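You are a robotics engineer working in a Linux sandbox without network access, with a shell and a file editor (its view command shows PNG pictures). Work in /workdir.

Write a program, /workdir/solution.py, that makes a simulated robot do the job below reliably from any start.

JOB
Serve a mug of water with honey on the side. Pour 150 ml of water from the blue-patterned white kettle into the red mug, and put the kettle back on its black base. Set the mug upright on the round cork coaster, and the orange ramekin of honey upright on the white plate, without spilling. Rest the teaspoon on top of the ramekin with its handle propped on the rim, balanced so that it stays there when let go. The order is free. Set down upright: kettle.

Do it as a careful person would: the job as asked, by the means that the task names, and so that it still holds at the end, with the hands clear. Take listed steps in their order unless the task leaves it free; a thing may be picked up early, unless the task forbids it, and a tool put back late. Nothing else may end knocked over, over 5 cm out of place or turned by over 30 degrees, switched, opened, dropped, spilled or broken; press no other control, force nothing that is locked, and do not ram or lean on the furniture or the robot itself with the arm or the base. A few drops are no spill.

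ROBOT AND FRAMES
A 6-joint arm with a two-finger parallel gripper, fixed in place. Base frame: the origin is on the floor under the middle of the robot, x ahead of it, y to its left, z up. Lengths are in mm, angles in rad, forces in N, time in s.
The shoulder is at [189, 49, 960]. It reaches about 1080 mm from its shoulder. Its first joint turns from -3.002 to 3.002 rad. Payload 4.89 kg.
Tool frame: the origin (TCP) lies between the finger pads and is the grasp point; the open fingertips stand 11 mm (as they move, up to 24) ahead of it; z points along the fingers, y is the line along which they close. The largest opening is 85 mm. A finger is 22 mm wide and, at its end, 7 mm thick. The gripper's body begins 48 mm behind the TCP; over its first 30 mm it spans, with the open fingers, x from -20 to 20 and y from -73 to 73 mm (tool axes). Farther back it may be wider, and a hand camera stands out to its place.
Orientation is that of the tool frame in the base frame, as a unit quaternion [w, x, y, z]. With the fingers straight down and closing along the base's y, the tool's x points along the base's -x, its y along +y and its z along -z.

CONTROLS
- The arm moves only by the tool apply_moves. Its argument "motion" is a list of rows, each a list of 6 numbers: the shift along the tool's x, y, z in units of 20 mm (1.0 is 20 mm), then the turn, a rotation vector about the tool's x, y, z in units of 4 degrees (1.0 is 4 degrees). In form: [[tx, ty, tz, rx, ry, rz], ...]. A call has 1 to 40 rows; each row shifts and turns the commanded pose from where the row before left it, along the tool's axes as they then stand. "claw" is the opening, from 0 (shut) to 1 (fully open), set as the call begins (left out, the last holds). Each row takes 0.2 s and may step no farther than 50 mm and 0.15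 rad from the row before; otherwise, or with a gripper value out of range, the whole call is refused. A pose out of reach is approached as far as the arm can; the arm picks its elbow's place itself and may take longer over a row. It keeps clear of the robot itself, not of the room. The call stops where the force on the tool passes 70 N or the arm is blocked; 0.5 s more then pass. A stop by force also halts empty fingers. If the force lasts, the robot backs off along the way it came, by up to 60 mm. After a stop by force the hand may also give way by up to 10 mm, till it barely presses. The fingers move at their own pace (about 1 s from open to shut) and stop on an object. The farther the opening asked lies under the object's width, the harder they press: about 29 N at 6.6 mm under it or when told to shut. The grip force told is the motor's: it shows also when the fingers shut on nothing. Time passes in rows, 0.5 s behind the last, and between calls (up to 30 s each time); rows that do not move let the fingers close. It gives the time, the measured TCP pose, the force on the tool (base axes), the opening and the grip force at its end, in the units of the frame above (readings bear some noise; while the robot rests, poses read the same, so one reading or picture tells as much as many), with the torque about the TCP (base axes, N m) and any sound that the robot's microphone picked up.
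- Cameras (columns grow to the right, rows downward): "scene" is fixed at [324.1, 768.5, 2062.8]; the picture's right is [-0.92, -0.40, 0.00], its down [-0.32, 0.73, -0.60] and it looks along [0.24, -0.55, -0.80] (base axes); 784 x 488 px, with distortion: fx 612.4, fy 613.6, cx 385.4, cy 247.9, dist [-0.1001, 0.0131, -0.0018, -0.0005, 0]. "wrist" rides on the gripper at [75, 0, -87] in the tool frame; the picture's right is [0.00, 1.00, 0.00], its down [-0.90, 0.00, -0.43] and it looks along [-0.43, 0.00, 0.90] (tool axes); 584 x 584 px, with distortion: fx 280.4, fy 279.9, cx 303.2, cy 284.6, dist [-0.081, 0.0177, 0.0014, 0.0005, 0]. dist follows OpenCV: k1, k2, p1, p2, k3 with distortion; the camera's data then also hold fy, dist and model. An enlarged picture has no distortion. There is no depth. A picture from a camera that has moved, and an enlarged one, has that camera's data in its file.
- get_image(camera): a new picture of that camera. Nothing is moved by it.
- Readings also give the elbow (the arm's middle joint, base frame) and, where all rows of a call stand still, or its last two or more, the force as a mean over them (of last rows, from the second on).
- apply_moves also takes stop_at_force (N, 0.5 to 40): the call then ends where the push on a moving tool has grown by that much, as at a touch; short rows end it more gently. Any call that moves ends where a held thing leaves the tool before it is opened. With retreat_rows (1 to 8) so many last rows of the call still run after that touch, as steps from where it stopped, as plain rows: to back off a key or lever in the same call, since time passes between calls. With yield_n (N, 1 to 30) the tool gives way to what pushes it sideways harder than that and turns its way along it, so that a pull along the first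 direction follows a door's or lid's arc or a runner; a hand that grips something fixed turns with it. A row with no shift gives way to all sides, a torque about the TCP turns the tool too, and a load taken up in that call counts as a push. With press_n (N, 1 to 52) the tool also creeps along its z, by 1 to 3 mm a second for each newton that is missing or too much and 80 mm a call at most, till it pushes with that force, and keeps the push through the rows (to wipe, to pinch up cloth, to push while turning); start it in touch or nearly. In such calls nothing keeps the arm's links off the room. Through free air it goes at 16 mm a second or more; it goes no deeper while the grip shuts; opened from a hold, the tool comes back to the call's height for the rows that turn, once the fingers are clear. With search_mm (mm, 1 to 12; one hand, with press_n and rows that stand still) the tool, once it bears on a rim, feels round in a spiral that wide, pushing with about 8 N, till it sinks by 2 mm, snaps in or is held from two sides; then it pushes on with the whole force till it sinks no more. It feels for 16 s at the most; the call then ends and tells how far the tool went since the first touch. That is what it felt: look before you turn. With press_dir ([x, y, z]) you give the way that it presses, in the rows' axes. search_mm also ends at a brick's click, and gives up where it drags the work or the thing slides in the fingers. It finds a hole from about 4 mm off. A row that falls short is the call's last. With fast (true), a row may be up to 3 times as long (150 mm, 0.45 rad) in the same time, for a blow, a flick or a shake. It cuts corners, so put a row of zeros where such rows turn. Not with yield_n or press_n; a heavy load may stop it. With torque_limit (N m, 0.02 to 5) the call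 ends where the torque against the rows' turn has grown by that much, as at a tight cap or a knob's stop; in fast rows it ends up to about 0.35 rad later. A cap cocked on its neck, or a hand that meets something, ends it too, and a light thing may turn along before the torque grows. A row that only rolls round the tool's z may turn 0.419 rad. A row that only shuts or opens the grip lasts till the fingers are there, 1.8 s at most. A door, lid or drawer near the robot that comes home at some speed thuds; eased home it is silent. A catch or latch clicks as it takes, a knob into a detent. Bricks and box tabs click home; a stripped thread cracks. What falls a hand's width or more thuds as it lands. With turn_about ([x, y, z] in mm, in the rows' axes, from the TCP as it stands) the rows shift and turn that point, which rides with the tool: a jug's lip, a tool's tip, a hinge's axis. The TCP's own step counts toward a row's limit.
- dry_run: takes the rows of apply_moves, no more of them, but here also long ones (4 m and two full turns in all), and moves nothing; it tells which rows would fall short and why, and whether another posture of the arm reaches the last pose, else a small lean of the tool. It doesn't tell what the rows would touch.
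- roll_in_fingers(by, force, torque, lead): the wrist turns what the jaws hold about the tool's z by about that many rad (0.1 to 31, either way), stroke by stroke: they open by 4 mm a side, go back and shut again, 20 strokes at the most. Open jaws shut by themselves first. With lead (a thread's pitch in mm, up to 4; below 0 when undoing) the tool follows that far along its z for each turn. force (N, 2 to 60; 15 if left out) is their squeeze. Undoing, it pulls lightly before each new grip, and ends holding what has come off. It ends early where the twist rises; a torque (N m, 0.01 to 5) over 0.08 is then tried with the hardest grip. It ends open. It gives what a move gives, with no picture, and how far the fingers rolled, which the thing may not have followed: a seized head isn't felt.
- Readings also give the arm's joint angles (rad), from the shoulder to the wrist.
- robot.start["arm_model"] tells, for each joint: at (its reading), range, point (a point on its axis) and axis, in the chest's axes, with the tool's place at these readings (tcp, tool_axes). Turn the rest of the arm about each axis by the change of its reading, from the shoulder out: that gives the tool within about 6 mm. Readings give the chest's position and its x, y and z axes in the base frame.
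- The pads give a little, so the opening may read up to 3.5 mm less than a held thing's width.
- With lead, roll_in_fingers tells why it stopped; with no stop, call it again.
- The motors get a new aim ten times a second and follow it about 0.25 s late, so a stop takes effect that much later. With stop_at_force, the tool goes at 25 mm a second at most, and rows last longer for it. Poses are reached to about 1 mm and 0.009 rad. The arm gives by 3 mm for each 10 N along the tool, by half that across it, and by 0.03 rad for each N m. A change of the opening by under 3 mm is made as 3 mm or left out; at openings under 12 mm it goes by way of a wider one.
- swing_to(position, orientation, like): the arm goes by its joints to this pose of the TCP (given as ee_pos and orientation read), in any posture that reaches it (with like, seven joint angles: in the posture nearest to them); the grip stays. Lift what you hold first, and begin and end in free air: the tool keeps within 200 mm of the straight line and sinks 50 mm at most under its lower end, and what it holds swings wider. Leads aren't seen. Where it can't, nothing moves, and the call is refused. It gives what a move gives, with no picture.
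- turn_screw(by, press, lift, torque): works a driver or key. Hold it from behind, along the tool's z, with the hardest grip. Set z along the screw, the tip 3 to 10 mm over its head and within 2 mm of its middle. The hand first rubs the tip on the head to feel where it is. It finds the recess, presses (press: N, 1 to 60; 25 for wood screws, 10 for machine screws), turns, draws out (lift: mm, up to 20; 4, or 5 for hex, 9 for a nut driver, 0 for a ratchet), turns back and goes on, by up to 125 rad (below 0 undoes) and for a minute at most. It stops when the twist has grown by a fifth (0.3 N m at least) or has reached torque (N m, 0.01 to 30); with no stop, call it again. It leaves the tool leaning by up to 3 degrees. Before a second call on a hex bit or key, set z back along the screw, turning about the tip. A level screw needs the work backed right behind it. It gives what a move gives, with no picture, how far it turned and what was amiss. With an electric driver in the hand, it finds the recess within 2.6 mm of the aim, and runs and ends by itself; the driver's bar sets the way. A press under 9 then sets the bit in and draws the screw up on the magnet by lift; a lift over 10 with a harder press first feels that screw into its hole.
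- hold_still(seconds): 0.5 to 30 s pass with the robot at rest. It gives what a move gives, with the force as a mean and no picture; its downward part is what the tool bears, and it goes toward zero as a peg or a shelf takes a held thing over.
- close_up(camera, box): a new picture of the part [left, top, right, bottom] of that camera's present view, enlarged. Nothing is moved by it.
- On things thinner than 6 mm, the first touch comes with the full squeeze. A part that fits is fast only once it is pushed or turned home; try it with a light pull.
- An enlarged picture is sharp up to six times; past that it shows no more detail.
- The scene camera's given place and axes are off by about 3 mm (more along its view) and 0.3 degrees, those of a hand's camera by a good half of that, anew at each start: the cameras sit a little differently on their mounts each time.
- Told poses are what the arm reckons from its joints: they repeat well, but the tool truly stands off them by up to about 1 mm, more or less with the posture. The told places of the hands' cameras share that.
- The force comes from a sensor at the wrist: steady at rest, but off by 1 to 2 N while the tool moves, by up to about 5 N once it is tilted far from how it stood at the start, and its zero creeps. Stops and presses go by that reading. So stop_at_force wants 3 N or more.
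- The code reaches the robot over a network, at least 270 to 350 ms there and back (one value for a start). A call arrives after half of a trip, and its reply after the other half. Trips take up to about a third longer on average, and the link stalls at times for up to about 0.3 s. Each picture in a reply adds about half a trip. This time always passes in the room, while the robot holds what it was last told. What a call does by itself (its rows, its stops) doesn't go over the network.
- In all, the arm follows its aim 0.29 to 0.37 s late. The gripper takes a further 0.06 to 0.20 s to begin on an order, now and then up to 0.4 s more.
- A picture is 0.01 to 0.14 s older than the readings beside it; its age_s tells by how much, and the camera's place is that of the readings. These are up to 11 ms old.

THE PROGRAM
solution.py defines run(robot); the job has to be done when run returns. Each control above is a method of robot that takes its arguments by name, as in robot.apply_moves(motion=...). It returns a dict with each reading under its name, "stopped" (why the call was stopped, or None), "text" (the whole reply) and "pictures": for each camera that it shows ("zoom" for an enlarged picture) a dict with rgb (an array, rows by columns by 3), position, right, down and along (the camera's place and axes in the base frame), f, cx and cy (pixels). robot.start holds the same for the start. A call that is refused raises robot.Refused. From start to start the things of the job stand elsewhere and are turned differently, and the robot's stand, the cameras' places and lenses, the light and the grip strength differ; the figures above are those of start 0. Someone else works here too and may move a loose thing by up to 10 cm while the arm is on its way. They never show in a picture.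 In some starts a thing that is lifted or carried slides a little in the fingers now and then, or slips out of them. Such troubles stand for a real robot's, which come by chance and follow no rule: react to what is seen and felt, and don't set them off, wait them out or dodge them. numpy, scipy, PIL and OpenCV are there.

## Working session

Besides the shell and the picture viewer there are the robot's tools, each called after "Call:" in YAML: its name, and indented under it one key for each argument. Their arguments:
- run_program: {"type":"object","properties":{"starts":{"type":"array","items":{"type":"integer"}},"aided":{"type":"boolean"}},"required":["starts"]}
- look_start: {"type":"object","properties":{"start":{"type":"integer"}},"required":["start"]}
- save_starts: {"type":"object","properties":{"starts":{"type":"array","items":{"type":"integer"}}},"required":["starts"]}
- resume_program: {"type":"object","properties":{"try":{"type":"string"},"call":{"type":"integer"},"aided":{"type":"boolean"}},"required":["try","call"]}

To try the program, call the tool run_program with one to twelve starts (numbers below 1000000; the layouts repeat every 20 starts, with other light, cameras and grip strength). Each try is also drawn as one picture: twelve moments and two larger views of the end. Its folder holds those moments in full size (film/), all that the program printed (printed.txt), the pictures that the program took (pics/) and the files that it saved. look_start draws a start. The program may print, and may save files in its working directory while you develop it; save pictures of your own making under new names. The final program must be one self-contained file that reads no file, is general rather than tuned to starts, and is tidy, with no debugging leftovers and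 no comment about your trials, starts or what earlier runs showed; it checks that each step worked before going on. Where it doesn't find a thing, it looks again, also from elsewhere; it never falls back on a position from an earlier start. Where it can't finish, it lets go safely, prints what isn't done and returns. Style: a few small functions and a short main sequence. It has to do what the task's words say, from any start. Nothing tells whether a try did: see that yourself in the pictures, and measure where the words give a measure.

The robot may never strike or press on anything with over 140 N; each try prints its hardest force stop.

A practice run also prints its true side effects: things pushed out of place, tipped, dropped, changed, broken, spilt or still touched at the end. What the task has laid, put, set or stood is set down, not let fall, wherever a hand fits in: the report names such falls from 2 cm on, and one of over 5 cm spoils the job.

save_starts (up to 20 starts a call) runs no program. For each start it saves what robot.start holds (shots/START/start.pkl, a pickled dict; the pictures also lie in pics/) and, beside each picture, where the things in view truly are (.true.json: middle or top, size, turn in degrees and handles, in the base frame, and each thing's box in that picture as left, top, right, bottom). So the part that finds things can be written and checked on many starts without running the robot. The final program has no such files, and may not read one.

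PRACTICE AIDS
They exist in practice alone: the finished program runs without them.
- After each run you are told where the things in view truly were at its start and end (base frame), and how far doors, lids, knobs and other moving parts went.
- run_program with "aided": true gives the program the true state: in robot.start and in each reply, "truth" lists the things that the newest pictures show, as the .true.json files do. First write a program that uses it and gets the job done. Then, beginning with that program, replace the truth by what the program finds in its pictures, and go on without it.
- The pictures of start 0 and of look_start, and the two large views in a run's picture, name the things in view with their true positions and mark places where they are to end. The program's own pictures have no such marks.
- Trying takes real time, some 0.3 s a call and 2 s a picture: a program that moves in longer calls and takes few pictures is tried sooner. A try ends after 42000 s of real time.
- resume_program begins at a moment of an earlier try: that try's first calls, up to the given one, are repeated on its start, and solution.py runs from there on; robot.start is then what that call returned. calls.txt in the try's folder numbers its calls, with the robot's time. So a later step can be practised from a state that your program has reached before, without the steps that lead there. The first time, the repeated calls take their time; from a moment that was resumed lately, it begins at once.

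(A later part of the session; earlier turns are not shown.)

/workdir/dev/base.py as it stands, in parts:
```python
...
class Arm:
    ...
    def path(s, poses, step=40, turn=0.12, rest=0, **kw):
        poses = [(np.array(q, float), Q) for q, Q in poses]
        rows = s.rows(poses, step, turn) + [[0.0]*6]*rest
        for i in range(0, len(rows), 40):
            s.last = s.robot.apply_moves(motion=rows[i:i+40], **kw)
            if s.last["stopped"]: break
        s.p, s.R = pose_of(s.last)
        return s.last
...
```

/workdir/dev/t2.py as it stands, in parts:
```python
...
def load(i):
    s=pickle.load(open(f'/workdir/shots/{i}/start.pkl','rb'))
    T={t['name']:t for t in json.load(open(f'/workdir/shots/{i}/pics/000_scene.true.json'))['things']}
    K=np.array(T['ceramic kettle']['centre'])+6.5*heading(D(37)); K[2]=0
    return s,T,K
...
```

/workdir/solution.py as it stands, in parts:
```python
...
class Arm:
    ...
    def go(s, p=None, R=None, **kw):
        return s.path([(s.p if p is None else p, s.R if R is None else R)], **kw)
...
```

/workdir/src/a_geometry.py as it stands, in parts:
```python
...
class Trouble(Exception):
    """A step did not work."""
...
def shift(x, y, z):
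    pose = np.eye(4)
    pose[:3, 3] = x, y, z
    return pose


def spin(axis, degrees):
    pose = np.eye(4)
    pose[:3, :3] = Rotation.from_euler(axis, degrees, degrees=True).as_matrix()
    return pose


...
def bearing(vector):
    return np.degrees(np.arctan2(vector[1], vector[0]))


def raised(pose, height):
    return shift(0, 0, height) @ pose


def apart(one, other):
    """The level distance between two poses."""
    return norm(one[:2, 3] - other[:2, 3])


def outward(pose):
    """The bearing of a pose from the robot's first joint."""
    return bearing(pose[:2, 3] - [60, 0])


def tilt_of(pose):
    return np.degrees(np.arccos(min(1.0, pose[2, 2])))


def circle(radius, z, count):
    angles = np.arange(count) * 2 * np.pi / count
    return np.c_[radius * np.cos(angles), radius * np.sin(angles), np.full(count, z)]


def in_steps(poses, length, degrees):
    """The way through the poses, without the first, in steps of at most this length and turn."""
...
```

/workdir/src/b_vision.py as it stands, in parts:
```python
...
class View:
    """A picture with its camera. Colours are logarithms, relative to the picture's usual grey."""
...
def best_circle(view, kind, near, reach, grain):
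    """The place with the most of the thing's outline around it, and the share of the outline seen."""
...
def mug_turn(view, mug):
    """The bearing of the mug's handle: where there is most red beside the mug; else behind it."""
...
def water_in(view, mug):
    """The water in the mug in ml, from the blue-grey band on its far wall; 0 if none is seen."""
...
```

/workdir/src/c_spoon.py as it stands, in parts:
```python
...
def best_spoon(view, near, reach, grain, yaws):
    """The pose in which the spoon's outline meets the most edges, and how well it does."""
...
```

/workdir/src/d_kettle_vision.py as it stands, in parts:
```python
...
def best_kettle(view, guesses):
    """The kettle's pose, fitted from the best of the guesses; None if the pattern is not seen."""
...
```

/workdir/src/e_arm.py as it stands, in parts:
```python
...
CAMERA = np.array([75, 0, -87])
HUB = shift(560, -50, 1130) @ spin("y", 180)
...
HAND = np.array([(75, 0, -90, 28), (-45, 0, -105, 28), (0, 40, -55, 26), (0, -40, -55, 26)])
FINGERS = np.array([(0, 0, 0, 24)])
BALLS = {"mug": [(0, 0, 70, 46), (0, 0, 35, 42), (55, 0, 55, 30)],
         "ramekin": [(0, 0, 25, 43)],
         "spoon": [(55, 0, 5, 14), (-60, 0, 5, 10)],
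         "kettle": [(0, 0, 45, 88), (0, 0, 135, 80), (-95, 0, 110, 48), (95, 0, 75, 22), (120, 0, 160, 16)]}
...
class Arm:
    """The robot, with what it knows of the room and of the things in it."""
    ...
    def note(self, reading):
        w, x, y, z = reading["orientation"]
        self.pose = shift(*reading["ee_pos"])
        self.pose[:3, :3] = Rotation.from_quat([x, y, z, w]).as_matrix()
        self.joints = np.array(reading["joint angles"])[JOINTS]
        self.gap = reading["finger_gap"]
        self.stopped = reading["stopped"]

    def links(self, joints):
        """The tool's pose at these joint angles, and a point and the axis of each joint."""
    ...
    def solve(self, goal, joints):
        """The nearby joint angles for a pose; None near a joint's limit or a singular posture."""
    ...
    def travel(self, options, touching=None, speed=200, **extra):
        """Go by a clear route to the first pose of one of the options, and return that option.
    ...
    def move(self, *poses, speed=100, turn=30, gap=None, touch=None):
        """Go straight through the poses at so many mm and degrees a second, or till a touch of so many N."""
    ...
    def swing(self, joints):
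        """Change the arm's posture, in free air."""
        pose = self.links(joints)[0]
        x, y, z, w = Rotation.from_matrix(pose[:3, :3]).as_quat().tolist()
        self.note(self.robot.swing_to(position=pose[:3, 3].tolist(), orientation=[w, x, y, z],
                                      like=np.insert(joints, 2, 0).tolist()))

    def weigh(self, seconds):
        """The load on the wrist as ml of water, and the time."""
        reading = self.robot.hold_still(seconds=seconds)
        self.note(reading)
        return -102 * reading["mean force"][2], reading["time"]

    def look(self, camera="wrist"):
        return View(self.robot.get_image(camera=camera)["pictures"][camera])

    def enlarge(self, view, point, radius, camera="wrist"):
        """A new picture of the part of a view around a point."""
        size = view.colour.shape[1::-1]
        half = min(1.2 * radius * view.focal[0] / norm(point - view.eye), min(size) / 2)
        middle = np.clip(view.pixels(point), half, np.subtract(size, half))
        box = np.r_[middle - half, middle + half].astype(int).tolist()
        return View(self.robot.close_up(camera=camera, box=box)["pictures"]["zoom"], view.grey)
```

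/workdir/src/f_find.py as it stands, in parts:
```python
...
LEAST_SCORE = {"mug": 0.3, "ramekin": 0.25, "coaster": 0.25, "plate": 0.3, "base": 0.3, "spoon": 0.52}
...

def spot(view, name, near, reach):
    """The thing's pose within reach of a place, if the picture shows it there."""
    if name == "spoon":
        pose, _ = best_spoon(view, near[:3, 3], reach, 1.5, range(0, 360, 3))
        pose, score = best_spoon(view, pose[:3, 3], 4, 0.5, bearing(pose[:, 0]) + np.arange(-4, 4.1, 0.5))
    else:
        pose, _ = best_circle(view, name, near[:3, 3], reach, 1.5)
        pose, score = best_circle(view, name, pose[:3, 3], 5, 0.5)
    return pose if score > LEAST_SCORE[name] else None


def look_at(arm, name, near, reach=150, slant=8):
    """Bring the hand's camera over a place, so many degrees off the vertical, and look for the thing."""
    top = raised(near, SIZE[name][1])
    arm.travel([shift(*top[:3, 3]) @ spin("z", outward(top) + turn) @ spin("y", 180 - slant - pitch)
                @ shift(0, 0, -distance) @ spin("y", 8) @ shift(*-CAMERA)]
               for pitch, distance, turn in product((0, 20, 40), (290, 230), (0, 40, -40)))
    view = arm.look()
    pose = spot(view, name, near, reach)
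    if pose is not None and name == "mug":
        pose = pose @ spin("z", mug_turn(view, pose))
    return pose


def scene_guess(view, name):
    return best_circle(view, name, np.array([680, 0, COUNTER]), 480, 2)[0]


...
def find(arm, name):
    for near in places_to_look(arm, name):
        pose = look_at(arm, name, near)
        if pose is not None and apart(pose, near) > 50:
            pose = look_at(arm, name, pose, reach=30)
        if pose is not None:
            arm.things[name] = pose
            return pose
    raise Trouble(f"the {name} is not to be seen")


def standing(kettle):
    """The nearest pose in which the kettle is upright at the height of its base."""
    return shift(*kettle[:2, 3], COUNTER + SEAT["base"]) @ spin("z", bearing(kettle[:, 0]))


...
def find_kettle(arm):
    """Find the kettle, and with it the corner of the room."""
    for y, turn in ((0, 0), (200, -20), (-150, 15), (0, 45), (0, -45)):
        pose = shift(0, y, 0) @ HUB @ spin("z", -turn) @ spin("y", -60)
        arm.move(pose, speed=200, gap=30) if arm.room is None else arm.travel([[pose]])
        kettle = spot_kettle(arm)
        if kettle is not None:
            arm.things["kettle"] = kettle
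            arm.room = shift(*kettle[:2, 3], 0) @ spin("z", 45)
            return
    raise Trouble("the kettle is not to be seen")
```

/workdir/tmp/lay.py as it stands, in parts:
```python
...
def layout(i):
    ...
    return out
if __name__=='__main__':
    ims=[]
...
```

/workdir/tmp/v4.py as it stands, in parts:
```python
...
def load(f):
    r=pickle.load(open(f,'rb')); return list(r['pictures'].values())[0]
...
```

```bash
cd /workdir && python3 - <<'EOF'
s=open('src/f_find.py').read()
a=s.index('def spot(view'); b=s.index('def scene_guess')
s=s[:a]+'''def spot(view, name, near, reach):
    """The thing's pose within reach of a place, if the picture shows it there."""
    if name == "spoon":
        pose, _ = best_spoon(view, near[:3, 3], reach, 1.5, range(0, 360, 3))
        pose, score = best_spoon(view, pose[:3, 3], 4, 0.5, bearing(pose[:, 0]) + np.arange(-4, 4.1, 0.5))
    else:
        pose, _ = best_circle(view, name, near[:3, 3], reach, 1.5)
        pose, score = best_circle(view, name, pose[:3, 3], 5, 0.5)
    if score < LEAST_SCORE[name]:
        return None
    return pose @ spin("z", mug_turn(view, pose)) if name == "mug" else pose


def look_at(arm, name, near, slant=8):
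    """Bring the hand's camera over a thing's place, so many degrees off the vertical, and take a picture."""
    top = shift(*near[:3, 3]) @ shift(0, 0, SIZE[name][1])
    arm.travel([top @ spin("z", outward(top) + turn) @ spin("y", 180 - slant - pitch) @ shift(0, 0, -distance)
                @ spin("y", 8) @ shift(*-CAMERA)]
               for pitch, distance, turn in product((0, 20, 40), (290, 230), (0, 40, -40)))
    return arm.look()


'''+s[b:]
s=s.replace("pose = look_at(arm, name, near)\n","pose = spot(look_at(arm, name, near), name, near, 140)\n")
s=s.replace("pose = look_at(arm, name, pose, reach=30)\n","pose = spot(look_at(arm, name, pose), name, pose, 30)\n")
s=s.replace('''        arm.move(pose, speed=200, gap=30) if arm.room is None else arm.travel([[pose]])
''','''        if arm.room is None:
            arm.move(pose, speed=200, gap=30)
        else:
            arm.travel([[pose]])
''')
open('src/f_find.py','w').write(s)
s=open('src/e_arm.py').read()
s=s.replace('''        self.gap = reading["finger_gap"]
''','''        self.gripping = reading["finger_gap"] > 0.8 and reading["finger_force"] > 8
''')
open('src/e_arm.py','w').write(s)
EOF
cat > src/g_carry.py <<'EOF'


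# ---------------------------------------------------------------- carrying the mug, the ramekin and the spoon

TURNS = (0, 30, -30, 60, -60, 85, -85)      # of the hand, from straight away from the robot
CARRY_HEIGHT = {"mug": 30, "ramekin": 32, "spoon": 64}
RIM = {"mug": (38.3, 79, 0), "ramekin": (39.5, 41.5, 15)}       # radius and height of the pinch, lean of the wall
SPOON_SEAT = shift(-10.5, 0, 0)     # on the ramekin: the bowl on one side of the rim, the handle on the other


def grips(name, thing):
    """Poses of the hand astride a rim, away from any handle, or astride the spoon's neck."""
    if name == "spoon":
        for turn in sorted((0, 180), key=lambda turn: -np.cos(np.radians(bearing(thing[:, 0]) + turn - outward(thing)))):
            yield thing @ shift(16, 0, 25) @ spin("z", turn) @ spin("y", 180)
        return
    radius, height, lean = RIM[name]
    for pitch, turn, side in product((0, 20, 35), TURNS, (1, -1)):
        pinch = shift(*thing[:3, 3]) @ spin("z", outward(thing) + turn) @ shift(0, side * radius, height)
        if name != "mug" or (inv(thing) @ pinch)[0, 3] < 5:
            yield pinch @ spin("x", -side * lean) @ spin("y", 180 - pitch) @ shift(0, 0, -10)


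def pick_up(arm, name):
    thing = find(arm, name)
    _, grip = arm.travel(([raised(grip, 50), grip] for grip in grips(name, thing)), touching=name, gap=30)
    now = spot(arm.look(), name, thing, 6)
    if now is None:
        raise Trouble(f"the {name} has moved")
    change = now @ inv(thing) if name == "spoon" else shift(*(now - thing)[:3, 3])
    arm.things[name], arm.held = change @ thing, name
    if name == "spoon":
        arm.move(raised(change @ grip, 10), touch=5, gap=20)
        arm.move(raised(change @ grip, -8), speed=8, touch=4)
        arm.move(raised(arm.pose, 2))
    else:
        arm.move(raised(change @ grip, 35))
        arm.move(change @ grip, touch=6)
    if norm((inv(change @ grip) @ arm.pose)[:3, 3]) > 5:
        raise Trouble(f"the fingers did not get astride the {name}")
    arm.grip(0)
    arm.in_hand = inv(arm.pose) @ arm.things[name]
    arm.move(raised(arm.pose, COUNTER + CARRY_HEIGHT[name] - thing[2, 3]), speed=40)
    if not arm.gripping:
        raise Trouble(f"the {name} is not in the hand")


def ways_down(arm, place):
    """For each turn of the hand, its poses over a place and with the held thing standing there."""
    own_turn = bearing(-inv(arm.in_hand)[:, 0])
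    for turn in TURNS:
        seat = SPOON_SEAT if arm.held == "spoon" else np.eye(4)
        down = shift(*place[:3, 3]) @ spin("z", outward(place) + turn - own_turn) @ seat @ inv(arm.in_hand)
        yield [raised(down, COUNTER + CARRY_HEIGHT[arm.held] - place[2, 3]), down]


def beside(arm, hand, place):
    """The hand's pose, shifted level till the camera sees a place past the thing that it holds."""
    ray = hand[:3, :3] @ [-0.1, -arm.in_hand[1, 3] / 130, 1]
    eye = put(hand, CAMERA)
    return shift(*(place[:3, 3] - eye - ray * (place[2, 3] - eye[2]) / ray[2])) @ hand


def carry_to(arm, support):
    """Carry the held thing over its support, following that by sight; the pose in which to set it down."""
    rise = 0
    for _ in range(5):
        before = arm.things[support]
        place = raised(before, SEAT[support])
        _, over, down = arm.travel(([beside(arm, raised(over, rise), place), over, down]
                                    for over, down in ways_down(arm, place)), touching=support, speed=120)
        now = spot(arm.look(), support, before, 10 if rise == 0 else 130)
        if now is not None and apart(now, before) < 15:
            arm.things[support], change = now, shift(*(now - before)[:3, 3])
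            arm.move(change @ over)
            return change @ down
        arm.things[support], rise = (before, rise + 70) if now is None else (now, 0)
    raise Trouble(f"the {support} is not to be seen")


def set_down(arm, down, force=4):
    """Lower the held thing till it is borne, and let go."""
    arm.move(raised(down, -10), speed=6 if arm.held == "spoon" else 12, touch=force)
    if not (arm.stopped and arm.gripping):
        raise Trouble(f"the {arm.held} was not felt to land")
    arm.things[arm.held] = down @ arm.in_hand
    release(arm)


def release(arm):
    arm.grip({"kettle": 52, "spoon": 20}.get(arm.held, 30))
    arm.held = None
    arm.move(arm.pose @ shift(0, 0, -70), speed=70)


def lies_on(arm, name, support):
    """Look whether the thing is in its place on the support."""
    view = look_at(arm, support, arm.things[support], slant=30 if support == "coaster" else 8)
    under = spot(view, support, arm.things[support], 12)
    thing = None if under is None else spot(view, name, raised(under, SEAT[support]), 25)
    if thing is None:
        return False
    arm.things[name], arm.things[support] = thing, under
    return apart(thing @ inv(SPOON_SEAT) if name == "spoon" else thing, under) < 10


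def serve(arm, name, support):
    """Put a thing on its support, unless it is there."""
    if name in arm.things and apart(arm.things[name], arm.things[support]) < 30 and lies_on(arm, name, support):
        return
    find(arm, support)
    pick_up(arm, name)
    set_down(arm, carry_to(arm, support))
    if not lies_on(arm, name, support):
        raise Trouble(f"the {name} is not on the {support}")


def bring_mug(arm):
    """Stand the mug on a free part of the counter where the arm has room to pour."""
    others = [(find(arm, "coaster"), 48), (arm.things["ramekin"], 80), (arm.things["plate"], 125)]
    sites = [arm.room @ shift(x, y, COUNTER) for x, y in ((0, 470), (50, 500), (70, 430), (-50, 430), (40, 590))]
    site = max(sites, key=lambda site: min(70, *(apart(site, other) - radius for other, radius in others)))
    if apart(find(arm, "mug"), site) > 50:
        pick_up(arm, "mug")
        set_down(arm, arm.travel(ways_down(arm, site), speed=120)[1])
        if apart(find(arm, "mug"), site) > 50:
            raise Trouble("the mug is not where it was put")
EOF
cat > src/h_pour.py <<'EOF'


# ---------------------------------------------------------------- the kettle

GRIP = shift(-111, 10, 70) @ spin("y", 23) @ spin("x", 90) @ spin("z", 180)     # from the side, low on the handle
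PAST_KETTLE = np.array([-0.534, 0.413, 0.738])      # a line of sight of the hand's camera that stays free
SPOUT_TURNS = (105, 90, 120, 75, 135, 60, 45)
DRY_TILT = 48


def turn_wrist(arm, level):
    """Take the posture for a level hand, or that for a hand that points down."""
    if (arm.joints[4] < 0) != level:
        down = arm.solve(HUB, arm.zero)
        flipped = np.r_[down[:3], down[3] - np.pi / 2, -0.5, 0.8]
        arm.travel([[arm.links(down if level else flipped)[0]]])
        arm.swing(flipped if level else down)


def track(arm):
    """Look how the kettle sits in the hand, for it turns in the fingers as it is tilted."""
    kettle = best_kettle(arm.look(), [arm.pose @ spin("z", turn) @ arm.in_hand for turn in (0, 10, -10, 22, -22)])
    if kettle is None or not arm.gripping:
        raise Trouble("the kettle is not in the hand")
    arm.in_hand = inv(arm.pose) @ kettle
    return kettle


def steady(arm, goal):
    """Move till the kettle is seen to be in this pose."""
    for _ in range(5):
        arm.move(goal @ inv(arm.in_hand), speed=70, turn=15)
        error = inv(goal) @ track(arm)
        if norm(error[:3, 3]) < 3 and tilt_of(error) < 2:
            return


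def take_kettle(arm):
    find_kettle(arm)
    turn_wrist(arm, level=True)
    grip = arm.things["kettle"] @ GRIP
    arm.travel([[grip @ shift(0, 0, -70), grip, raised(grip, 60)]], touching="kettle", gap=52)
    kettle = best_kettle(arm.look(), [arm.things["kettle"]])
    if kettle is None or apart(kettle, arm.things["kettle"]) > 20:
        raise Trouble("the kettle has moved")
    kettle = standing(kettle)
    arm.things.update(kettle=kettle, base=raised(kettle, -SEAT["base"]))
    arm.held = "kettle"
    arm.move(kettle @ GRIP @ shift(0, 0, -45))
    arm.move(kettle @ GRIP, touch=8)
    if arm.stopped:
        raise Trouble("the fingers did not get astride the kettle's handle")
    arm.grip(0)
    arm.in_hand = inv(arm.pose) @ kettle
    arm.move(raised(arm.pose, 45), speed=20)
    track(arm)
    steady(arm, raised(kettle, 60))


def peek(arm, point, tilt, slope, height, turns):
    """Hold the kettle so that the camera sees a point past it, from this height and at least this steeply."""
    def hand_for(turn):
        for lean in range(0, 26, 5):
            hand = spin("z", turn) @ spin("x", lean) @ spin("y", tilt) @ inv(arm.in_hand)
            ray = hand[:3, :3] @ PAST_KETTLE
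            if -ray[2] > np.sin(np.radians(slope)):
                break
        return shift(*(point + ray * height / ray[2] - put(hand, CAMERA))) @ hand

    arm.travel(([hand_for(turn)] for turn in turns), speed=120, turn=18)
    track(arm)
    return arm.look()


def measure(arm):
    """Look into the mug with the kettle in the hand: where it stands, and how many ml it holds."""
    for _ in range(3):
        before = arm.things["mug"]
        view = peek(arm, put(before, [0, 0, 93]), DRY_TILT, 46, 340, SPOUT_TURNS)
        mug = spot(view, "mug", before, 130)
        if mug is not None and apart(mug, before) < 25:
            view = arm.enlarge(view, put(mug, [0, 0, 80]), 60)
            mug = spot(view, "mug", mug, 5)
            if mug is not None:
                return water_in(view, mug)
        if mug is not None:
            arm.things["mug"] = mug
    raise Trouble("the mug is not to be seen")


def pouring(arm, turn, tilt):
    """The hand's pose for the tilted kettle, with its spout as low over the mug as its body allows."""
    height = 93 + np.interp(tilt, [45, 55, 62, 70, 75], [135, 80, 32, 16, 12])
    kettle = shift(*arm.things["mug"][:3, 3]) @ spin("z", turn) @ shift(-14, 0, height) @ spin("y", tilt)
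    return kettle @ shift(*-SPOUT) @ inv(arm.in_hand)


def let_run(arm, amount):
    """Hold still while water runs, till this amount is out or the flow ebbs; how much has run.

    The scale's zero jumps with every move, so only changes at rest are used, and the flow
    is reckoned back to the end of the move and on to the next one.
    """
    readings = [arm.weigh(1), arm.weigh(1)]
    while True:
        loads, times = np.array(readings).T
        flows = -np.diff(loads) / np.diff(times)
        run = 2 * flows[0] + loads[0] - loads[-1] + 1.5 * flows[-1]
        if run + flows[-1] > amount or flows[-1] < 2.5:
            return run
        readings.append(arm.weigh(1))


def pour(arm, amount, tilt):
    """Tilt on from this tilt till about the amount has run, and tilt back; the tilt that was reached."""
    start, *_ = arm.travel(([pouring(arm, turn, angle) for angle in (DRY_TILT, 62, 80, 100)] for turn in SPOUT_TURNS),
                           touching="mug", speed=120, turn=18)
    turn = bearing((start @ arm.in_hand)[:, 1]) - 90
    for angle in np.arange(55, tilt - 3, 8):
        track(arm)
        arm.move(pouring(arm, turn, angle), speed=70, turn=15)
    poured = 0
    while poured < amount - 4 and tilt < 105:
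        track(arm)
        arm.move(pouring(arm, turn, tilt), speed=70, turn=15)
        run = let_run(arm, amount - poured)
        poured += run if poured or run > 8 else 0
        tilt += np.clip((amount - poured) / 40, 0.8, 2)
    arm.move(*(pouring(arm, turn, angle) for angle in (tilt - 8, min(tilt - 12, 62), DRY_TILT)), speed=100, turn=25)
    return tilt


def fill_mug(arm):
    """Pour in rounds, the first one short on purpose, and read the level in the mug after each."""
    tilt = 60
    for _ in range(6):
        missing = WANTED_ML - measure(arm)
        if missing < 7:
            return
        tilt = pour(arm, missing - 25 if missing > 60 else missing, tilt - 2)
    raise Trouble("the mug does not fill")


def right_kettle(arm):
    """Bring the kettle upright around the hand."""
    for _ in range(5):
        kettle = track(arm)
        if tilt_of(kettle) < 4:
            return
        goal = spin("z", bearing(kettle[:, 1]) - 90) @ spin("y", max(0, tilt_of(kettle) - 30)) @ inv(arm.in_hand)
        goal[:3, 3] = arm.pose[:3, 3]
        arm.travel(([raised(goal, rise)] for rise in (0, 60, 120)), speed=120, turn=15)


def return_kettle(arm):
    right_kettle(arm)
    base = arm.things["base"]
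    turn = bearing(base[:, 0])
    seen = spot(peek(arm, put(base, [0, 0, 22]), 0, 0, 210, (turn + 50, turn + 65, turn + 35)), "base", base, 110)
    if seen is not None and apart(seen, base) > 12:
        base = arm.things["base"] = seen @ spin("z", turn)
    home = raised(base, SEAT["base"])
    arm.travel([[raised(home, 55) @ inv(arm.in_hand)]], speed=120, turn=18)
    track(arm)
    steady(arm, raised(home, 25))
    set_down(arm, home @ inv(arm.in_hand), force=10)
    kettle = best_kettle(arm.look(), [home])
    if kettle is None or tilt_of(kettle) > 2.5 or apart(kettle, home) > 10:
        raise Trouble("the kettle does not stand on its base")
    turn_wrist(arm, level=False)


def serve_water(arm):
    take_kettle(arm)
    fill_mug(arm)
    return_kettle(arm)
EOF
cat > src/z_main.py <<'EOF'


# ---------------------------------------------------------------- the job

def let_go(arm):
    """Put back whatever is in the hand, and draw the hand away."""
    if arm.held == "kettle" and arm.gripping:
        return_kettle(arm)
    elif arm.held and arm.gripping:
        down = arm.things[arm.held] @ inv(arm.in_hand)
        arm.travel([[raised(down, CARRY_HEIGHT[arm.held])]], speed=120)
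        set_down(arm, down)
    elif arm.held:
        arm.things[arm.held] = arm.pose @ arm.in_hand
        arm.things[arm.held][2, 3] = COUNTER
        release(arm)
    turn_wrist(arm, level=False)


def attempt(arm, step, *names):
    """Do a step, starting it anew if it goes wrong; whether it got done."""
    for _ in range(4):
        try:
            let_go(arm)
            step(arm, *names)
            return True
        except (Trouble, arm.robot.Refused) as trouble:
            print(f"Trouble: {trouble}")
    return False


def survey(arm):
    view = View(arm.robot.start["pictures"]["scene"])
    arm.things = {name: scene_guess(view, name) for name in ("mug", "ramekin", "coaster", "plate")}
    find_kettle(arm)
    find(arm, "mug")


def run(robot):
    arm = Arm(robot)
    if not attempt(arm, survey):
        print("Not done: the whole job")
        return
    attempt(arm, serve, "ramekin", "plate")
    done = {"water in the mug, kettle on its base": attempt(arm, bring_mug) and attempt(arm, serve_water)}
    for name, support in (("mug", "coaster"), ("ramekin", "plate"), ("spoon", "ramekin")):
        done[f"{name} on the {support}"] = attempt(arm, serve, name, support)
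    attempt(arm, lambda arm: arm.travel([[HUB]]))
    print("Done" if all(done.values()) else "Not done: " + "; ".join(part for part in done if not done[part]))
EOF
cat > dev/build.py <<'EOF'
import sys,glob
src=''.join(open(f).read() for f in sorted(glob.glob('/workdir/src/*.py')))
for extra in sys.argv[1:]: src+='\n\n'+open(extra).read()
open('/workdir/solution.py','w').write(src); print(len(src.split('\n')),'lines')
EOF
python3 dev/build.py && python3 -c "import solution"
```

```text
937 lines
```

```bash
cd /workdir && cat > dev/mock.py <<'EOF'
"""Kinematic stand-in for the robot, with perfect sight, to test the planner and the logic."""
import sys,pickle,time,glob,types
sys.path.insert(0,'/workdir/tmp')
from lay import layout
S=types.ModuleType('S'); exec(''.join(open(f).read() for f in sorted(glob.glob('/workdir/src/*.py'))),S.__dict__)
import numpy as np
from scipy.spatial.transform import Rotation
np.set_printoptions(suppress=True,precision=1,linewidth=200)
shift,spin,inv,norm=S.shift,S.spin,S.inv,S.norm
class Refused(Exception): pass
class Mock:
    Refused=Refused
    def __init__(s,i,moves=None):
        s.start=pickle.load(open(f'/workdir/shots/{i}/start.pkl','rb')); s.k=S.Arm(s); s.pose=s.k.pose; s.q=s.k.joints
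        s.T={k:shift(*c)@spin('z',y) for k,(c,y) in layout(i).items()}; s.T['base']=S.raised(s.T['kettle'],-16)
        for k,d in (moves or {}).items(): s.T[k]=shift(*d,0)@s.T[k]
        s.t=0; s.gap=85; s.held=None; s.ml=0; s.pics=0; s.calls=0; s.onset=73
    def reply(s,stopped=None):
        x,y,z,w=Rotation.from_matrix(s.pose[:3,:3]).as_quat(); s.calls+=1
        return {'orientation':[w,x,y,z],'ee_pos':s.pose[:3,3],'joint angles':np.insert(s.q,2,0),'finger_gap':s.gap,'finger_force':29*(s.gap<10 or bool(s.held)),'stopped':stopped,'time':s.t,'mean force':[0,0,-15+s.ml/102]}
    def tick(s,dt):
        s.t+=dt
        if s.held=='kettle':
            s.ml+=max(0,25*(S.tilt_of(s.T['kettle'])-s.onset)-s.ml)*(1-np.exp(-dt/4))
    def floor(s,n):
        z=915
        for k,r in (('coaster',48),('plate',50),('base',20),('ramekin',30)):
            if k!=n and S.apart(s.T[k],s.T[n])<r and (k!='ramekin' or n=='spoon'): z=max(z,s.T[k][2,3]+S.SEAT[k])
        return z
    def apply_moves(s,motion,claw=None,stop_at_force=None):
        assert len(motion)<=40
        if claw is not None:
            s.gap=claw*85
            if claw>0: s.held=None
            else:
                n=min(('mug','ramekin','spoon','kettle'),key=lambda n:abs(norm((inv(s.T[n])@s.pose)[:3,3])-{'mug':97,'ramekin':66,'spoon':30,'kettle':132}[n]))
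                s.held=n; s.inh=inv(s.pose)@s.T[n]; s.gap=35 if n=='kettle' else 4
        s.tick(.3)
        for r in motion:
            assert norm(r[:3])*20<=50 and np.radians(norm(r[3:])*4)<=.15
            d=shift(*np.array(r[:3])*20); d[:3,:3]=Rotation.from_rotvec(np.array(r[3:])*4,degrees=True).as_matrix()
            s.pose=s.pose@d; q=s.k.solve(s.pose,s.q)
            if q is None: print('   MOCK: near a limit',s.q,s.pose[:3,3]); return s.reply('limit')
            s.q=q; s.tick(max(.2,norm(r[:3])*20/25) if stop_at_force else .2)
            if s.held: s.T[s.held]=s.pose@s.inh
            if s.held=='kettle' and 'slip' in sys.argv:
                roll=S.tilt_of(s.T['kettle']); s.phi=getattr(s,'phi',0)
                want=np.clip((roll-50)*.85,0,17)
                if want>s.phi: s.inh=spin('z',want-s.phi)@s.inh; s.phi=want
            if stop_at_force and ((s.held and s.T[s.held][2,3]<s.floor(s.held)) or s.pose[2,3]<938.5): s.tick(.5); return s.reply('touch')
        s.tick(.5); return s.reply()
    def swing_to(s,position,orientation,like):
        s.q=np.array(like)[S.JOINTS]; s.pose=s.k.links(s.q)[0]; s.tick(3.5); return s.reply()
    def hold_still(s,seconds):
        s.tick(.6+seconds/2); r=s.reply(); s.tick(.2+seconds/2); r['time']=s.t; return r
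def go(i,moves=None,verbose=False):
    m=Mock(i,moves); log=[]
    def look(arm,*a,**k): m.pics+=1; m.tick(.4)
    S.Arm.look=look; S.Arm.enlarge=look
    S.scene_guess=lambda v,n: shift(*m.T[n][:2,3]+[9,-8],915)
    def spot(v,n,near,reach):
        if np.abs((m.T[n]-near)[:2,3]).max()>reach: return None
        return shift(*m.T[n][:2,3],near[2,3])@spin('z',S.bearing(m.T[n][:,0]) if n in('mug','spoon') else 0)
    S.spot=spot; S.spot_kettle=lambda arm:m.T['kettle']; S.best_kettle=lambda v,g:m.T['kettle']; S.water_in=lambda v,p:m.ml
    def travel(arm,options,touching=None,**k):
        options=list(options); t0=time.time(); risks={}
        def risk(a,route,then,t): r=RISK(a,route,then,t); risks[id(route[-1]),len(route),round(route[0][2,3])]=r; return r
        S.Arm.risk=risk; mv=[]
        def move(a,*p,**kw): mv.append(p); S.Arm.move=MOVE; return MOVE(a,*p,**kw)
        S.Arm.move=move
        try: out=TRAVEL(arm,options,touching,**k)
        finally: S.Arm.move=MOVE
        p=mv[0]; rank=[j for j,o in enumerate(options) if o[0] is out[0]][0]; r=risks[id(p[-1]),len(p),round(p[0][2,3])]
        f=sys._getframe(1); who=f.f_code.co_name+':'+str(f.f_locals.get('name',arm.held))
        log.append((who,rank,len(p),r,time.time()-t0))
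        if verbose: print('  %6.1f %-22s rank %d route %d (z %.0f) risk %.1f  to %s  q %s  %.1fs'%(m.t,who,rank,len(p),p[0][2,3],r,out[0][:3,3],np.round(arm.joints,2),time.time()-t0))
        return out
    S.Arm.travel=travel
    S.run(m)
    print(i,'time %.0f calls %d pics %d ml %.0f plan %.0fs'%(m.t,m.calls,m.pics,m.ml,sum(l[4] for l in log)),' '.join('%s[r%d,%d,%.0f]'%l[:4] for l in log if l[3]>7.5 or l[2]>1))
TRAVEL,RISK,MOVE=S.Arm.travel,S.Arm.risk,S.Arm.move
if __name__=='__main__':
    ids=[int(a) for a in sys.argv[1:] if a.isdigit()]
    for i in ids or range(20): go(i,verbose='v' in sys.argv)
EOF
timeout 550 python3 dev/mock.py 0 v slip
```

```text
     6.2 look_at:mug            rank 0 route 1 (z 1208) risk 0.0  to [ 632.7  341.5 1208.2]  q [ 0.3  0.4  0.9  1.3  1.6 -0.2]  0.0s
    11.0 look_at:plate          rank 6 route 1 (z 1137) risk 0.0  to [ 573.  -337.3 1137. ]  q [-0.8  0.1  1.6  2.   1.5 -0.2]  0.2s
    13.2 look_at:ramekin        rank 0 route 1 (z 1156) risk 0.0  to [ 597.2 -158.8 1156.2]  q [-0.5  0.1  1.4  1.5  1.6 -0.2]  0.0s
    15.2 pick_up:ramekin        rank 0 route 1 (z 1016) risk 0.0  to [ 566.5 -100.5 1016.2]  q [-0.3  0.1  1.8  1.9  1.8 -0.1]  0.0s
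    25.6 carry_to:ramekin       rank 0 route 1 (z 998) risk 0.0  to [ 636.  -392.8  998.2]  q [-0.7  0.5  1.3  1.9  1.8 -0.1]  0.0s
    36.2 look_at:plate          rank 0 route 1 (z 1137) risk 0.0  to [ 623.  -368.  1137.2]  q [-0.8  0.4  1.1  1.5  1.6 -0.2]  0.0s
    39.6 look_at:coaster        rank 0 route 1 (z 1121) risk 0.0  to [ 552.5   50.5 1121.2]  q [-0.2 -0.   1.7  1.6  1.6 -0.3]  0.0s
    42.4 look_at:mug            rank 0 route 1 (z 1208) risk 0.0  to [ 623.4  350.  1208.2]  q [ 0.3  0.4  0.9  1.3  1.6 -0.2]  0.0s
    43.8 look_at:mug            rank 0 route 1 (z 1208) risk 0.0  to [ 623.4  350.  1208.2]  q [ 0.3  0.4  0.9  1.3  1.6 -0.2]  0.0s
    47.2 pick_up:mug            rank 3 route 1 (z 1054) risk 10.7  to [ 555.7  330.5 1054. ]  q [ 0.4  0.2  1.5  1.8  1.6 -1.2]  0.6s
    57.2 bring_mug:mug          rank 0 route 1 (z 1034) risk 0.0  to [ 684.8  331.  1034. ]  q [ 0.3  0.5  1.2  1.7  1.6 -0.1]  0.0s
    65.8 look_at:mug            rank 0 route 1 (z 1208) risk 0.0  to [ 732.3  310.8 1208.2]  q [ 0.2  0.7  0.4  1.1  1.6 -0.2]  0.0s
    69.2 find_kettle:None       rank 0 route 1 (z 1130) risk 0.0  to [ 560.  -50. 1130.]  q [-0.6 -0.3  2.4  3.   1.  -0.4]  0.0s
    72.2 turn_wrist:None        rank 0 route 1 (z 1130) risk 0.0  to [ 560.  -50. 1130.]  q [-0.4 -0.   1.6  1.6  1.6 -0.4]  0.0s
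    79.7 take_kettle:None       rank 0 route 1 (z 1001) risk 1.1  to [ 896.4  -39.  1001. ]  q [ 0.   0.9  1.   0.3 -2.5  1.2]  0.0s
    97.7 peek:kettle            rank 4 route 1 (z 1263) risk 0.0  to [ 471.4  238.8 1263.1]  q [-0.3 -0.3  1.8 -0.4 -0.5  0. ]  0.1s
   102.7 pour:kettle            rank 0 route 1 (z 1236) risk 0.0  to [ 754.5   57.3 1236.3]  q [-0.3  0.1  1.6  0.1 -1.   0.3]  0.0s
   187.7 peek:kettle            rank 0 route 1 (z 1253) risk 0.0  to [ 454.2  425.4 1253.1]  q [ 0.8  0.   1.5 -0.4 -2.1  0.2]  0.0s
   192.3 right_kettle:kettle    rank 0 route 1 (z 1253) risk 0.0  to [ 454.2  425.4 1253.1]  q [ 0.8 -0.   1.7  0.1 -2.1  0.5]  0.0s
   194.9 right_kettle:kettle    rank 0 route 1 (z 1253) risk 0.0  to [ 454.2  425.4 1253.1]  q [ 0.8 -0.   1.7  0.1 -2.1  0.9]  0.0s
   201.7 peek:kettle            rank 1 route 1 (z 1099) risk 0.0  to [ 886.   -55.4 1098.8]  q [-0.4  0.5  1.4  0.3 -1.   0.9]  0.0s
   207.1 return_kettle:kettle   rank 0 route 1 (z 1056) risk 0.0  to [ 938.5  -94.9 1056. ]  q [-0.1  0.9  0.8  0.1 -2.5  0.9]  0.0s
   220.3 turn_wrist:None        rank 0 route 1 (z 1272) risk 0.0  to [ 652.   141.7 1271.9]  q [-0.4 -0.   1.6  0.  -0.5  0.8]  0.0s
   225.2 look_at:coaster        rank 0 route 1 (z 1121) risk 0.0  to [ 543.4   59.2 1121.2]  q [-0.2 -0.1  1.7  1.6  1.6 -0.3]  0.0s
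   228.2 look_at:mug            rank 0 route 1 (z 1208) risk 0.0  to [ 732.3  310.8 1208.2]  q [ 0.2  0.7  0.4  1.1  1.6 -0.2]  0.0s
   231.6 pick_up:mug            rank 3 route 1 (z 1054) risk 10.7  to [ 662.7  299.7 1054. ]  q [ 0.3  0.4  1.3  1.7  1.6 -1.2]  0.4s
   241.8 carry_to:mug           rank 0 route 1 (z 1034) risk 0.0  to [ 570.8    3.2 1034. ]  q [-0.3  0.   1.8  1.9  1.6 -0.4]  0.0s
   252.4 look_at:coaster        rank 0 route 1 (z 1120) risk 0.0  to [ 466.4   49.8 1119.6]  q [-0.3 -0.5  2.1  2.   1.4 -0.4]  0.0s
   256.0 look_at:plate          rank 0 route 1 (z 1137) risk 0.0  to [ 623.  -368.  1137.2]  q [-0.8  0.4  1.1  1.5  1.6 -0.2]  0.0s
   257.4 look_at:ramekin        rank 0 route 1 (z 1161) risk 0.0  to [ 623.  -368.  1161.2]  q [-0.8  0.4  1.   1.4  1.6 -0.2]  0.0s
   259.6 look_at:spoon          rank 0 route 1 (z 1123) risk 0.0  to [ 548.8 -212.5 1123.2]  q [-0.7  0.1  1.6  1.6  1.6 -0.2]  0.0s
   261.6 look_at:spoon          rank 0 route 1 (z 1123) risk 0.0  to [ 486.5 -109.6 1123.2]  q [-0.6 -0.2  1.8  1.6  1.6 -0.3]  0.0s
   265.2 pick_up:spoon          rank 0 route 1 (z 990) risk 0.0  to [ 444.3 -114.4  990. ]  q [-0.6 -0.2  2.1  1.9  1.6 -1.6]  0.0s
   279.2 carry_to:spoon         rank 1 route 1 (z 1004) risk 31.7  to [ 655.9 -352.4 1004. ]  q [-0.7  0.5  1.3  1.8  1.6 -0.7]  0.3s
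   290.6 look_at:ramekin        rank 0 route 1 (z 1161) risk 0.0  to [ 623.  -368.  1161.2]  q [-0.8  0.4  1.   1.4  1.6 -0.2]  0.0s
   293.6 <lambda>:None          rank 0 route 1 (z 1130) risk 0.0  to [ 560.  -50. 1130.]  q [-0.4 -0.   1.6  1.6  1.6 -0.4]  0.0s
Done
0 time 294 calls 126 pics 53 ml 146 plan 2s pick_up:mug[r3,1,11] pick_up:mug[r3,1,11] carry_to:spoon[r1,1,32]
```

```bash
cd /workdir && python3 - <<'EOF'
s=open('src/e_arm.py').read()
s=s.replace('''FINGERS = np.array([(0, 0, 0, 24)])
BALLS = {"mug": [(0, 0, 70, 46), (0, 0, 35, 42), (55, 0, 55, 30)],
         "ramekin": [(0, 0, 25, 43)],
         "spoon": [(55, 0, 5, 14), (-60, 0, 5, 10)],''','''FINGERS = np.array([(0, 0, 2, 22)])
BALLS = {"mug": [(0, 0, 40, 42), (55, 0, 55, 30), *((*point, 22) for point in circle(20, 73, 6))],
         "ramekin": [(*point, 22) for point in circle(22, 20, 6)],
         "spoon": [(60, 0, 10, 10), (-60, 0, 10, 10)],''')
open('src/e_arm.py','w').write(s)
s=open('src/g_carry.py').read()
s=s.replace("raised(grip, 50), grip","raised(grip, 52), grip").replace('"spoon": 64}','"spoon": 66}')
open('src/g_carry.py','w').write(s)
EOF
timeout 550 python3 dev/mock.py slip | grep -v '^Done'
```

```text
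0 time 289 calls 126 pics 53 ml 146 plan 1s 
1 time 292 calls 125 pics 52 ml 146 plan 2s 
2 time 273 calls 115 pics 50 ml 146 plan 2s 
3 time 287 calls 126 pics 53 ml 146 plan 1s 
Trouble: there is no clear way
Trouble: there is no clear way
Trouble: there is no clear way
Trouble: there is no clear way
Not done: water in the mug, kettle on its base
4 time 190 calls 78 pics 23 ml 0 plan 2s 
Trouble: there is no clear way
Trouble: there is no clear way
Trouble: there is no clear way
Trouble: there is no clear way
Not done: water in the mug, kettle on its base
5 time 183 calls 78 pics 23 ml 0 plan 1s 
6 time 285 calls 126 pics 53 ml 146 plan 2s 
Trouble: there is no clear way
Trouble: there is no clear way
Trouble: there is no clear way
Trouble: there is no clear way
Not done: water in the mug, kettle on its base
7 time 187 calls 78 pics 23 ml 0 plan 2s 
8 time 265 calls 114 pics 49 ml 146 plan 1s <lambda>:None[r0,1,8]
Trouble: there is no clear way
Trouble: there is no clear way
Trouble: there is no clear way
Trouble: there is no clear way
Not done: water in the mug, kettle on its base
9 time 193 calls 78 pics 23 ml 0 plan 2s <lambda>:None[r0,1,9]
Trouble: there is no clear way
Trouble: there is no clear way
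Trouble: there is no clear way
Trouble: there is no clear way
Trouble: the spoon is not to be seen
Trouble: the spoon is not to be seen
Trouble: the spoon is not to be seen
Trouble: the spoon is not to be seen
Not done: water in the mug, kettle on its base; spoon on the ramekin
10 time 259 calls 95 pics 49 ml 0 plan 5s 
11 time 292 calls 126 pics 53 ml 146 plan 2s look_at:ramekin[r16,1,33]
Trouble: there is no clear way
Trouble: there is no clear way
Trouble: there is no clear way
Trouble: there is no clear way
Not done: water in the mug, kettle on its base
12 time 195 calls 78 pics 23 ml 0 plan 2s 
13 time 291 calls 126 pics 53 ml 146 plan 2s 
Trouble: there is no clear way
Trouble: there is no clear way
Trouble: there is no clear way
Trouble: there is no clear way
Not done: water in the mug, kettle on its base
14 time 191 calls 78 pics 23 ml 0 plan 3s 
Trouble: there is no clear way
Trouble: there is no clear way
Trouble: there is no clear way
Trouble: there is no clear way
Not done: water in the mug, kettle on its base
15 time 190 calls 78 pics 23 ml 0 plan 2s 
Trouble: there is no clear way
Trouble: there is no clear way
Trouble: there is no clear way
Trouble: there is no clear way
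Not done: water in the mug, kettle on its base
16 time 186 calls 77 pics 22 ml 0 plan 2s 
17 time 290 calls 126 pics 53 ml 146 plan 3s 
18 time 291 calls 126 pics 53 ml 146 plan 2s 
Trouble: there is no clear way
Trouble: there is no clear way
Trouble: there is no clear way
Trouble: there is no clear way
Not done: water in the mug, kettle on its base
19 time 180 calls 78 pics 23 ml 0 plan 2s 
```

```bash
cd /workdir && cat > tmp/r1.py <<'EOF'
import sys; sys.path.insert(0,'dev')
from mock import *
for i in range(20):
    m=Mock(i); a=m.k; K=m.T['kettle']; a.room=shift(*K[:2,3],0)@spin('z',45); a.things={}
    d=a.solve(S.HUB,a.zero); q=np.r_[d[:3],d[3]-np.pi/2,-.5,.8]; p=a.links(q)[0]; g=K@S.GRIP; out=''
    lim=a.limits.copy()
    for pose in S.in_steps([p,g@shift(0,0,-70),g,S.raised(g,60)],40,10):
        q2=a.solve(pose,q)
        if q2 is None: out='FAIL at %s'%pose[:3,3]; break
        q=q2
    print(i,K[:3,3],np.round(q,2).tolist(),out)
EOF
python3 tmp/r1.py; python3 dev/mock.py 11 v slip | tail -12
```

```text
0 [1033.2  -36.1  931. ] [-0.05, 0.92, 0.79, 0.14, -2.45, 1.17] 
1 [1069.2  -71.1  931. ] [-0.09, 1.04, 0.56, 0.04, -2.4, 1.17] 
2 [1069.2   -0.1  931. ] [0.0, 1.09, 0.47, -0.01, -2.5, 1.17] 
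3 [1033.2   34.9  931. ] [0.05, 0.97, 0.71, 0.1, -2.54, 1.17] 
4 [1104.2  -35.1  931. ] [-0.01, 1.17, 0.47, 0.07, -2.49, 1.17] FAIL at [1009.5  -93.9 1001. ]
5 [1104.2  -35.1  931. ] [-0.01, 1.17, 0.47, 0.07, -2.49, 1.17] FAIL at [1009.5  -93.9 1001. ]
6 [1069.2  -71.1  931. ] [-0.09, 1.04, 0.56, 0.03, -2.4, 1.17] 
7 [1104.2  -36.1  931. ] [-0.01, 1.16, 0.48, 0.07, -2.49, 1.17] FAIL at [1009.5  -94.9 1001. ]
8 [1033.2  -35.1  931. ] [-0.05, 0.92, 0.79, 0.14, -2.45, 1.17] 
9 [1104.2  -35.1  931. ] [-0.01, 1.17, 0.47, 0.07, -2.49, 1.17] FAIL at [1009.5  -93.9 1001. ]
10 [1069.2   70.9  931. ] [0.09, 1.17, 0.39, -0.01, -2.59, 1.17] FAIL at [ 974.5   12.1 1061. ]
11 [1033.2  -35.1  931. ] [-0.05, 0.92, 0.79, 0.14, -2.45, 1.17] 
12 [1104.2  -35.1  931. ] [-0.01, 1.17, 0.47, 0.07, -2.49, 1.17] FAIL at [1009.5  -93.9 1001. ]
13 [1033.2  -35.1  931. ] [-0.05, 0.92, 0.79, 0.14, -2.45, 1.17] 
14 [1104.2   34.9  931. ] [0.12, 1.17, 0.46, 0.06, -2.61, 1.17] FAIL at [ 988.5    4.  1001. ]
15 [1104.2   34.9  931. ] [0.12, 1.17, 0.46, 0.07, -2.61, 1.17] FAIL at [ 988.5    4.  1001. ]
16 [1104.2  -35.1  931. ] [-0.01, 1.16, 0.48, 0.07, -2.49, 1.17] FAIL at [1009.5  -93.9 1001. ]
17 [1033.2  -36.1  931. ] [-0.05, 0.92, 0.79, 0.15, -2.45, 1.17] 
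18 [1069.2  -71.1  931. ] [-0.09, 1.04, 0.56, 0.03, -2.4, 1.17] 
19 [1104.2   34.9  931. ] [0.12, 1.17, 0.46, 0.06, -2.61, 1.17] FAIL at [ 988.5    4.  1001. ]
   241.0 carry_to:mug           rank 0 route 1 (z 1034) risk 0.0  to [ 649.8  -51.2 1034. ]  q [-0.3  0.2  1.6  1.8  1.6 -0.3]  0.0s
   251.6 look_at:coaster        rank 0 route 1 (z 1120) risk 0.0  to [ 551.1    6.4 1119.6]  q [-0.3 -0.2  2.   2.1  1.4 -0.3]  0.0s
   254.2 look_at:plate          rank 12 route 1 (z 1113) risk 0.0  to [ 661.4 -206.8 1112.6]  q [-0.6  0.1  1.9  2.6  1.4 -0.2]  0.4s
   255.6 look_at:ramekin        rank 12 route 1 (z 1137) risk 0.0  to [ 661.4 -206.8 1136.6]  q [-0.6  0.   1.9  2.6  1.4 -0.2]  0.3s
   258.2 look_at:spoon          rank 0 route 1 (z 1123) risk 0.0  to [ 548.8 -211.5 1123.2]  q [-0.7  0.1  1.6  1.6  1.6 -0.2]  0.0s
   260.0 look_at:spoon          rank 0 route 1 (z 1123) risk 0.0  to [ 513.4 -123.1 1123.2]  q [-0.6 -0.1  1.7  1.6  1.6 -0.3]  0.0s
   262.0 pick_up:spoon          rank 0 route 1 (z 992) risk 0.0  to [ 464.  -114.3  992. ]  q [-0.6 -0.2  2.1  1.9  1.6 -0.6]  0.0s
   276.5 carry_to:spoon         rank 0 route 1 (z 1006) risk 0.7  to [ 816.4 -260.1 1006. ]  q [-0.5  0.8  0.8  1.6  1.6 -0.2]  0.1s
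   289.3 look_at:ramekin        rank 16 route 1 (z 1096) risk 33.3  to [ 704.3 -260.6 1096.5]  q [-0.8  0.3  1.6  2.2  0.9 -1.1]  0.4s
   292.1 <lambda>:None          rank 0 route 1 (z 1130) risk 0.0  to [ 560.  -50. 1130.]  q [-0.4 -0.   1.6  1.6  1.6 -0.4]  0.0s
Done
11 time 292 calls 126 pics 53 ml 146 plan 2s look_at:ramekin[r16,1,33]
```

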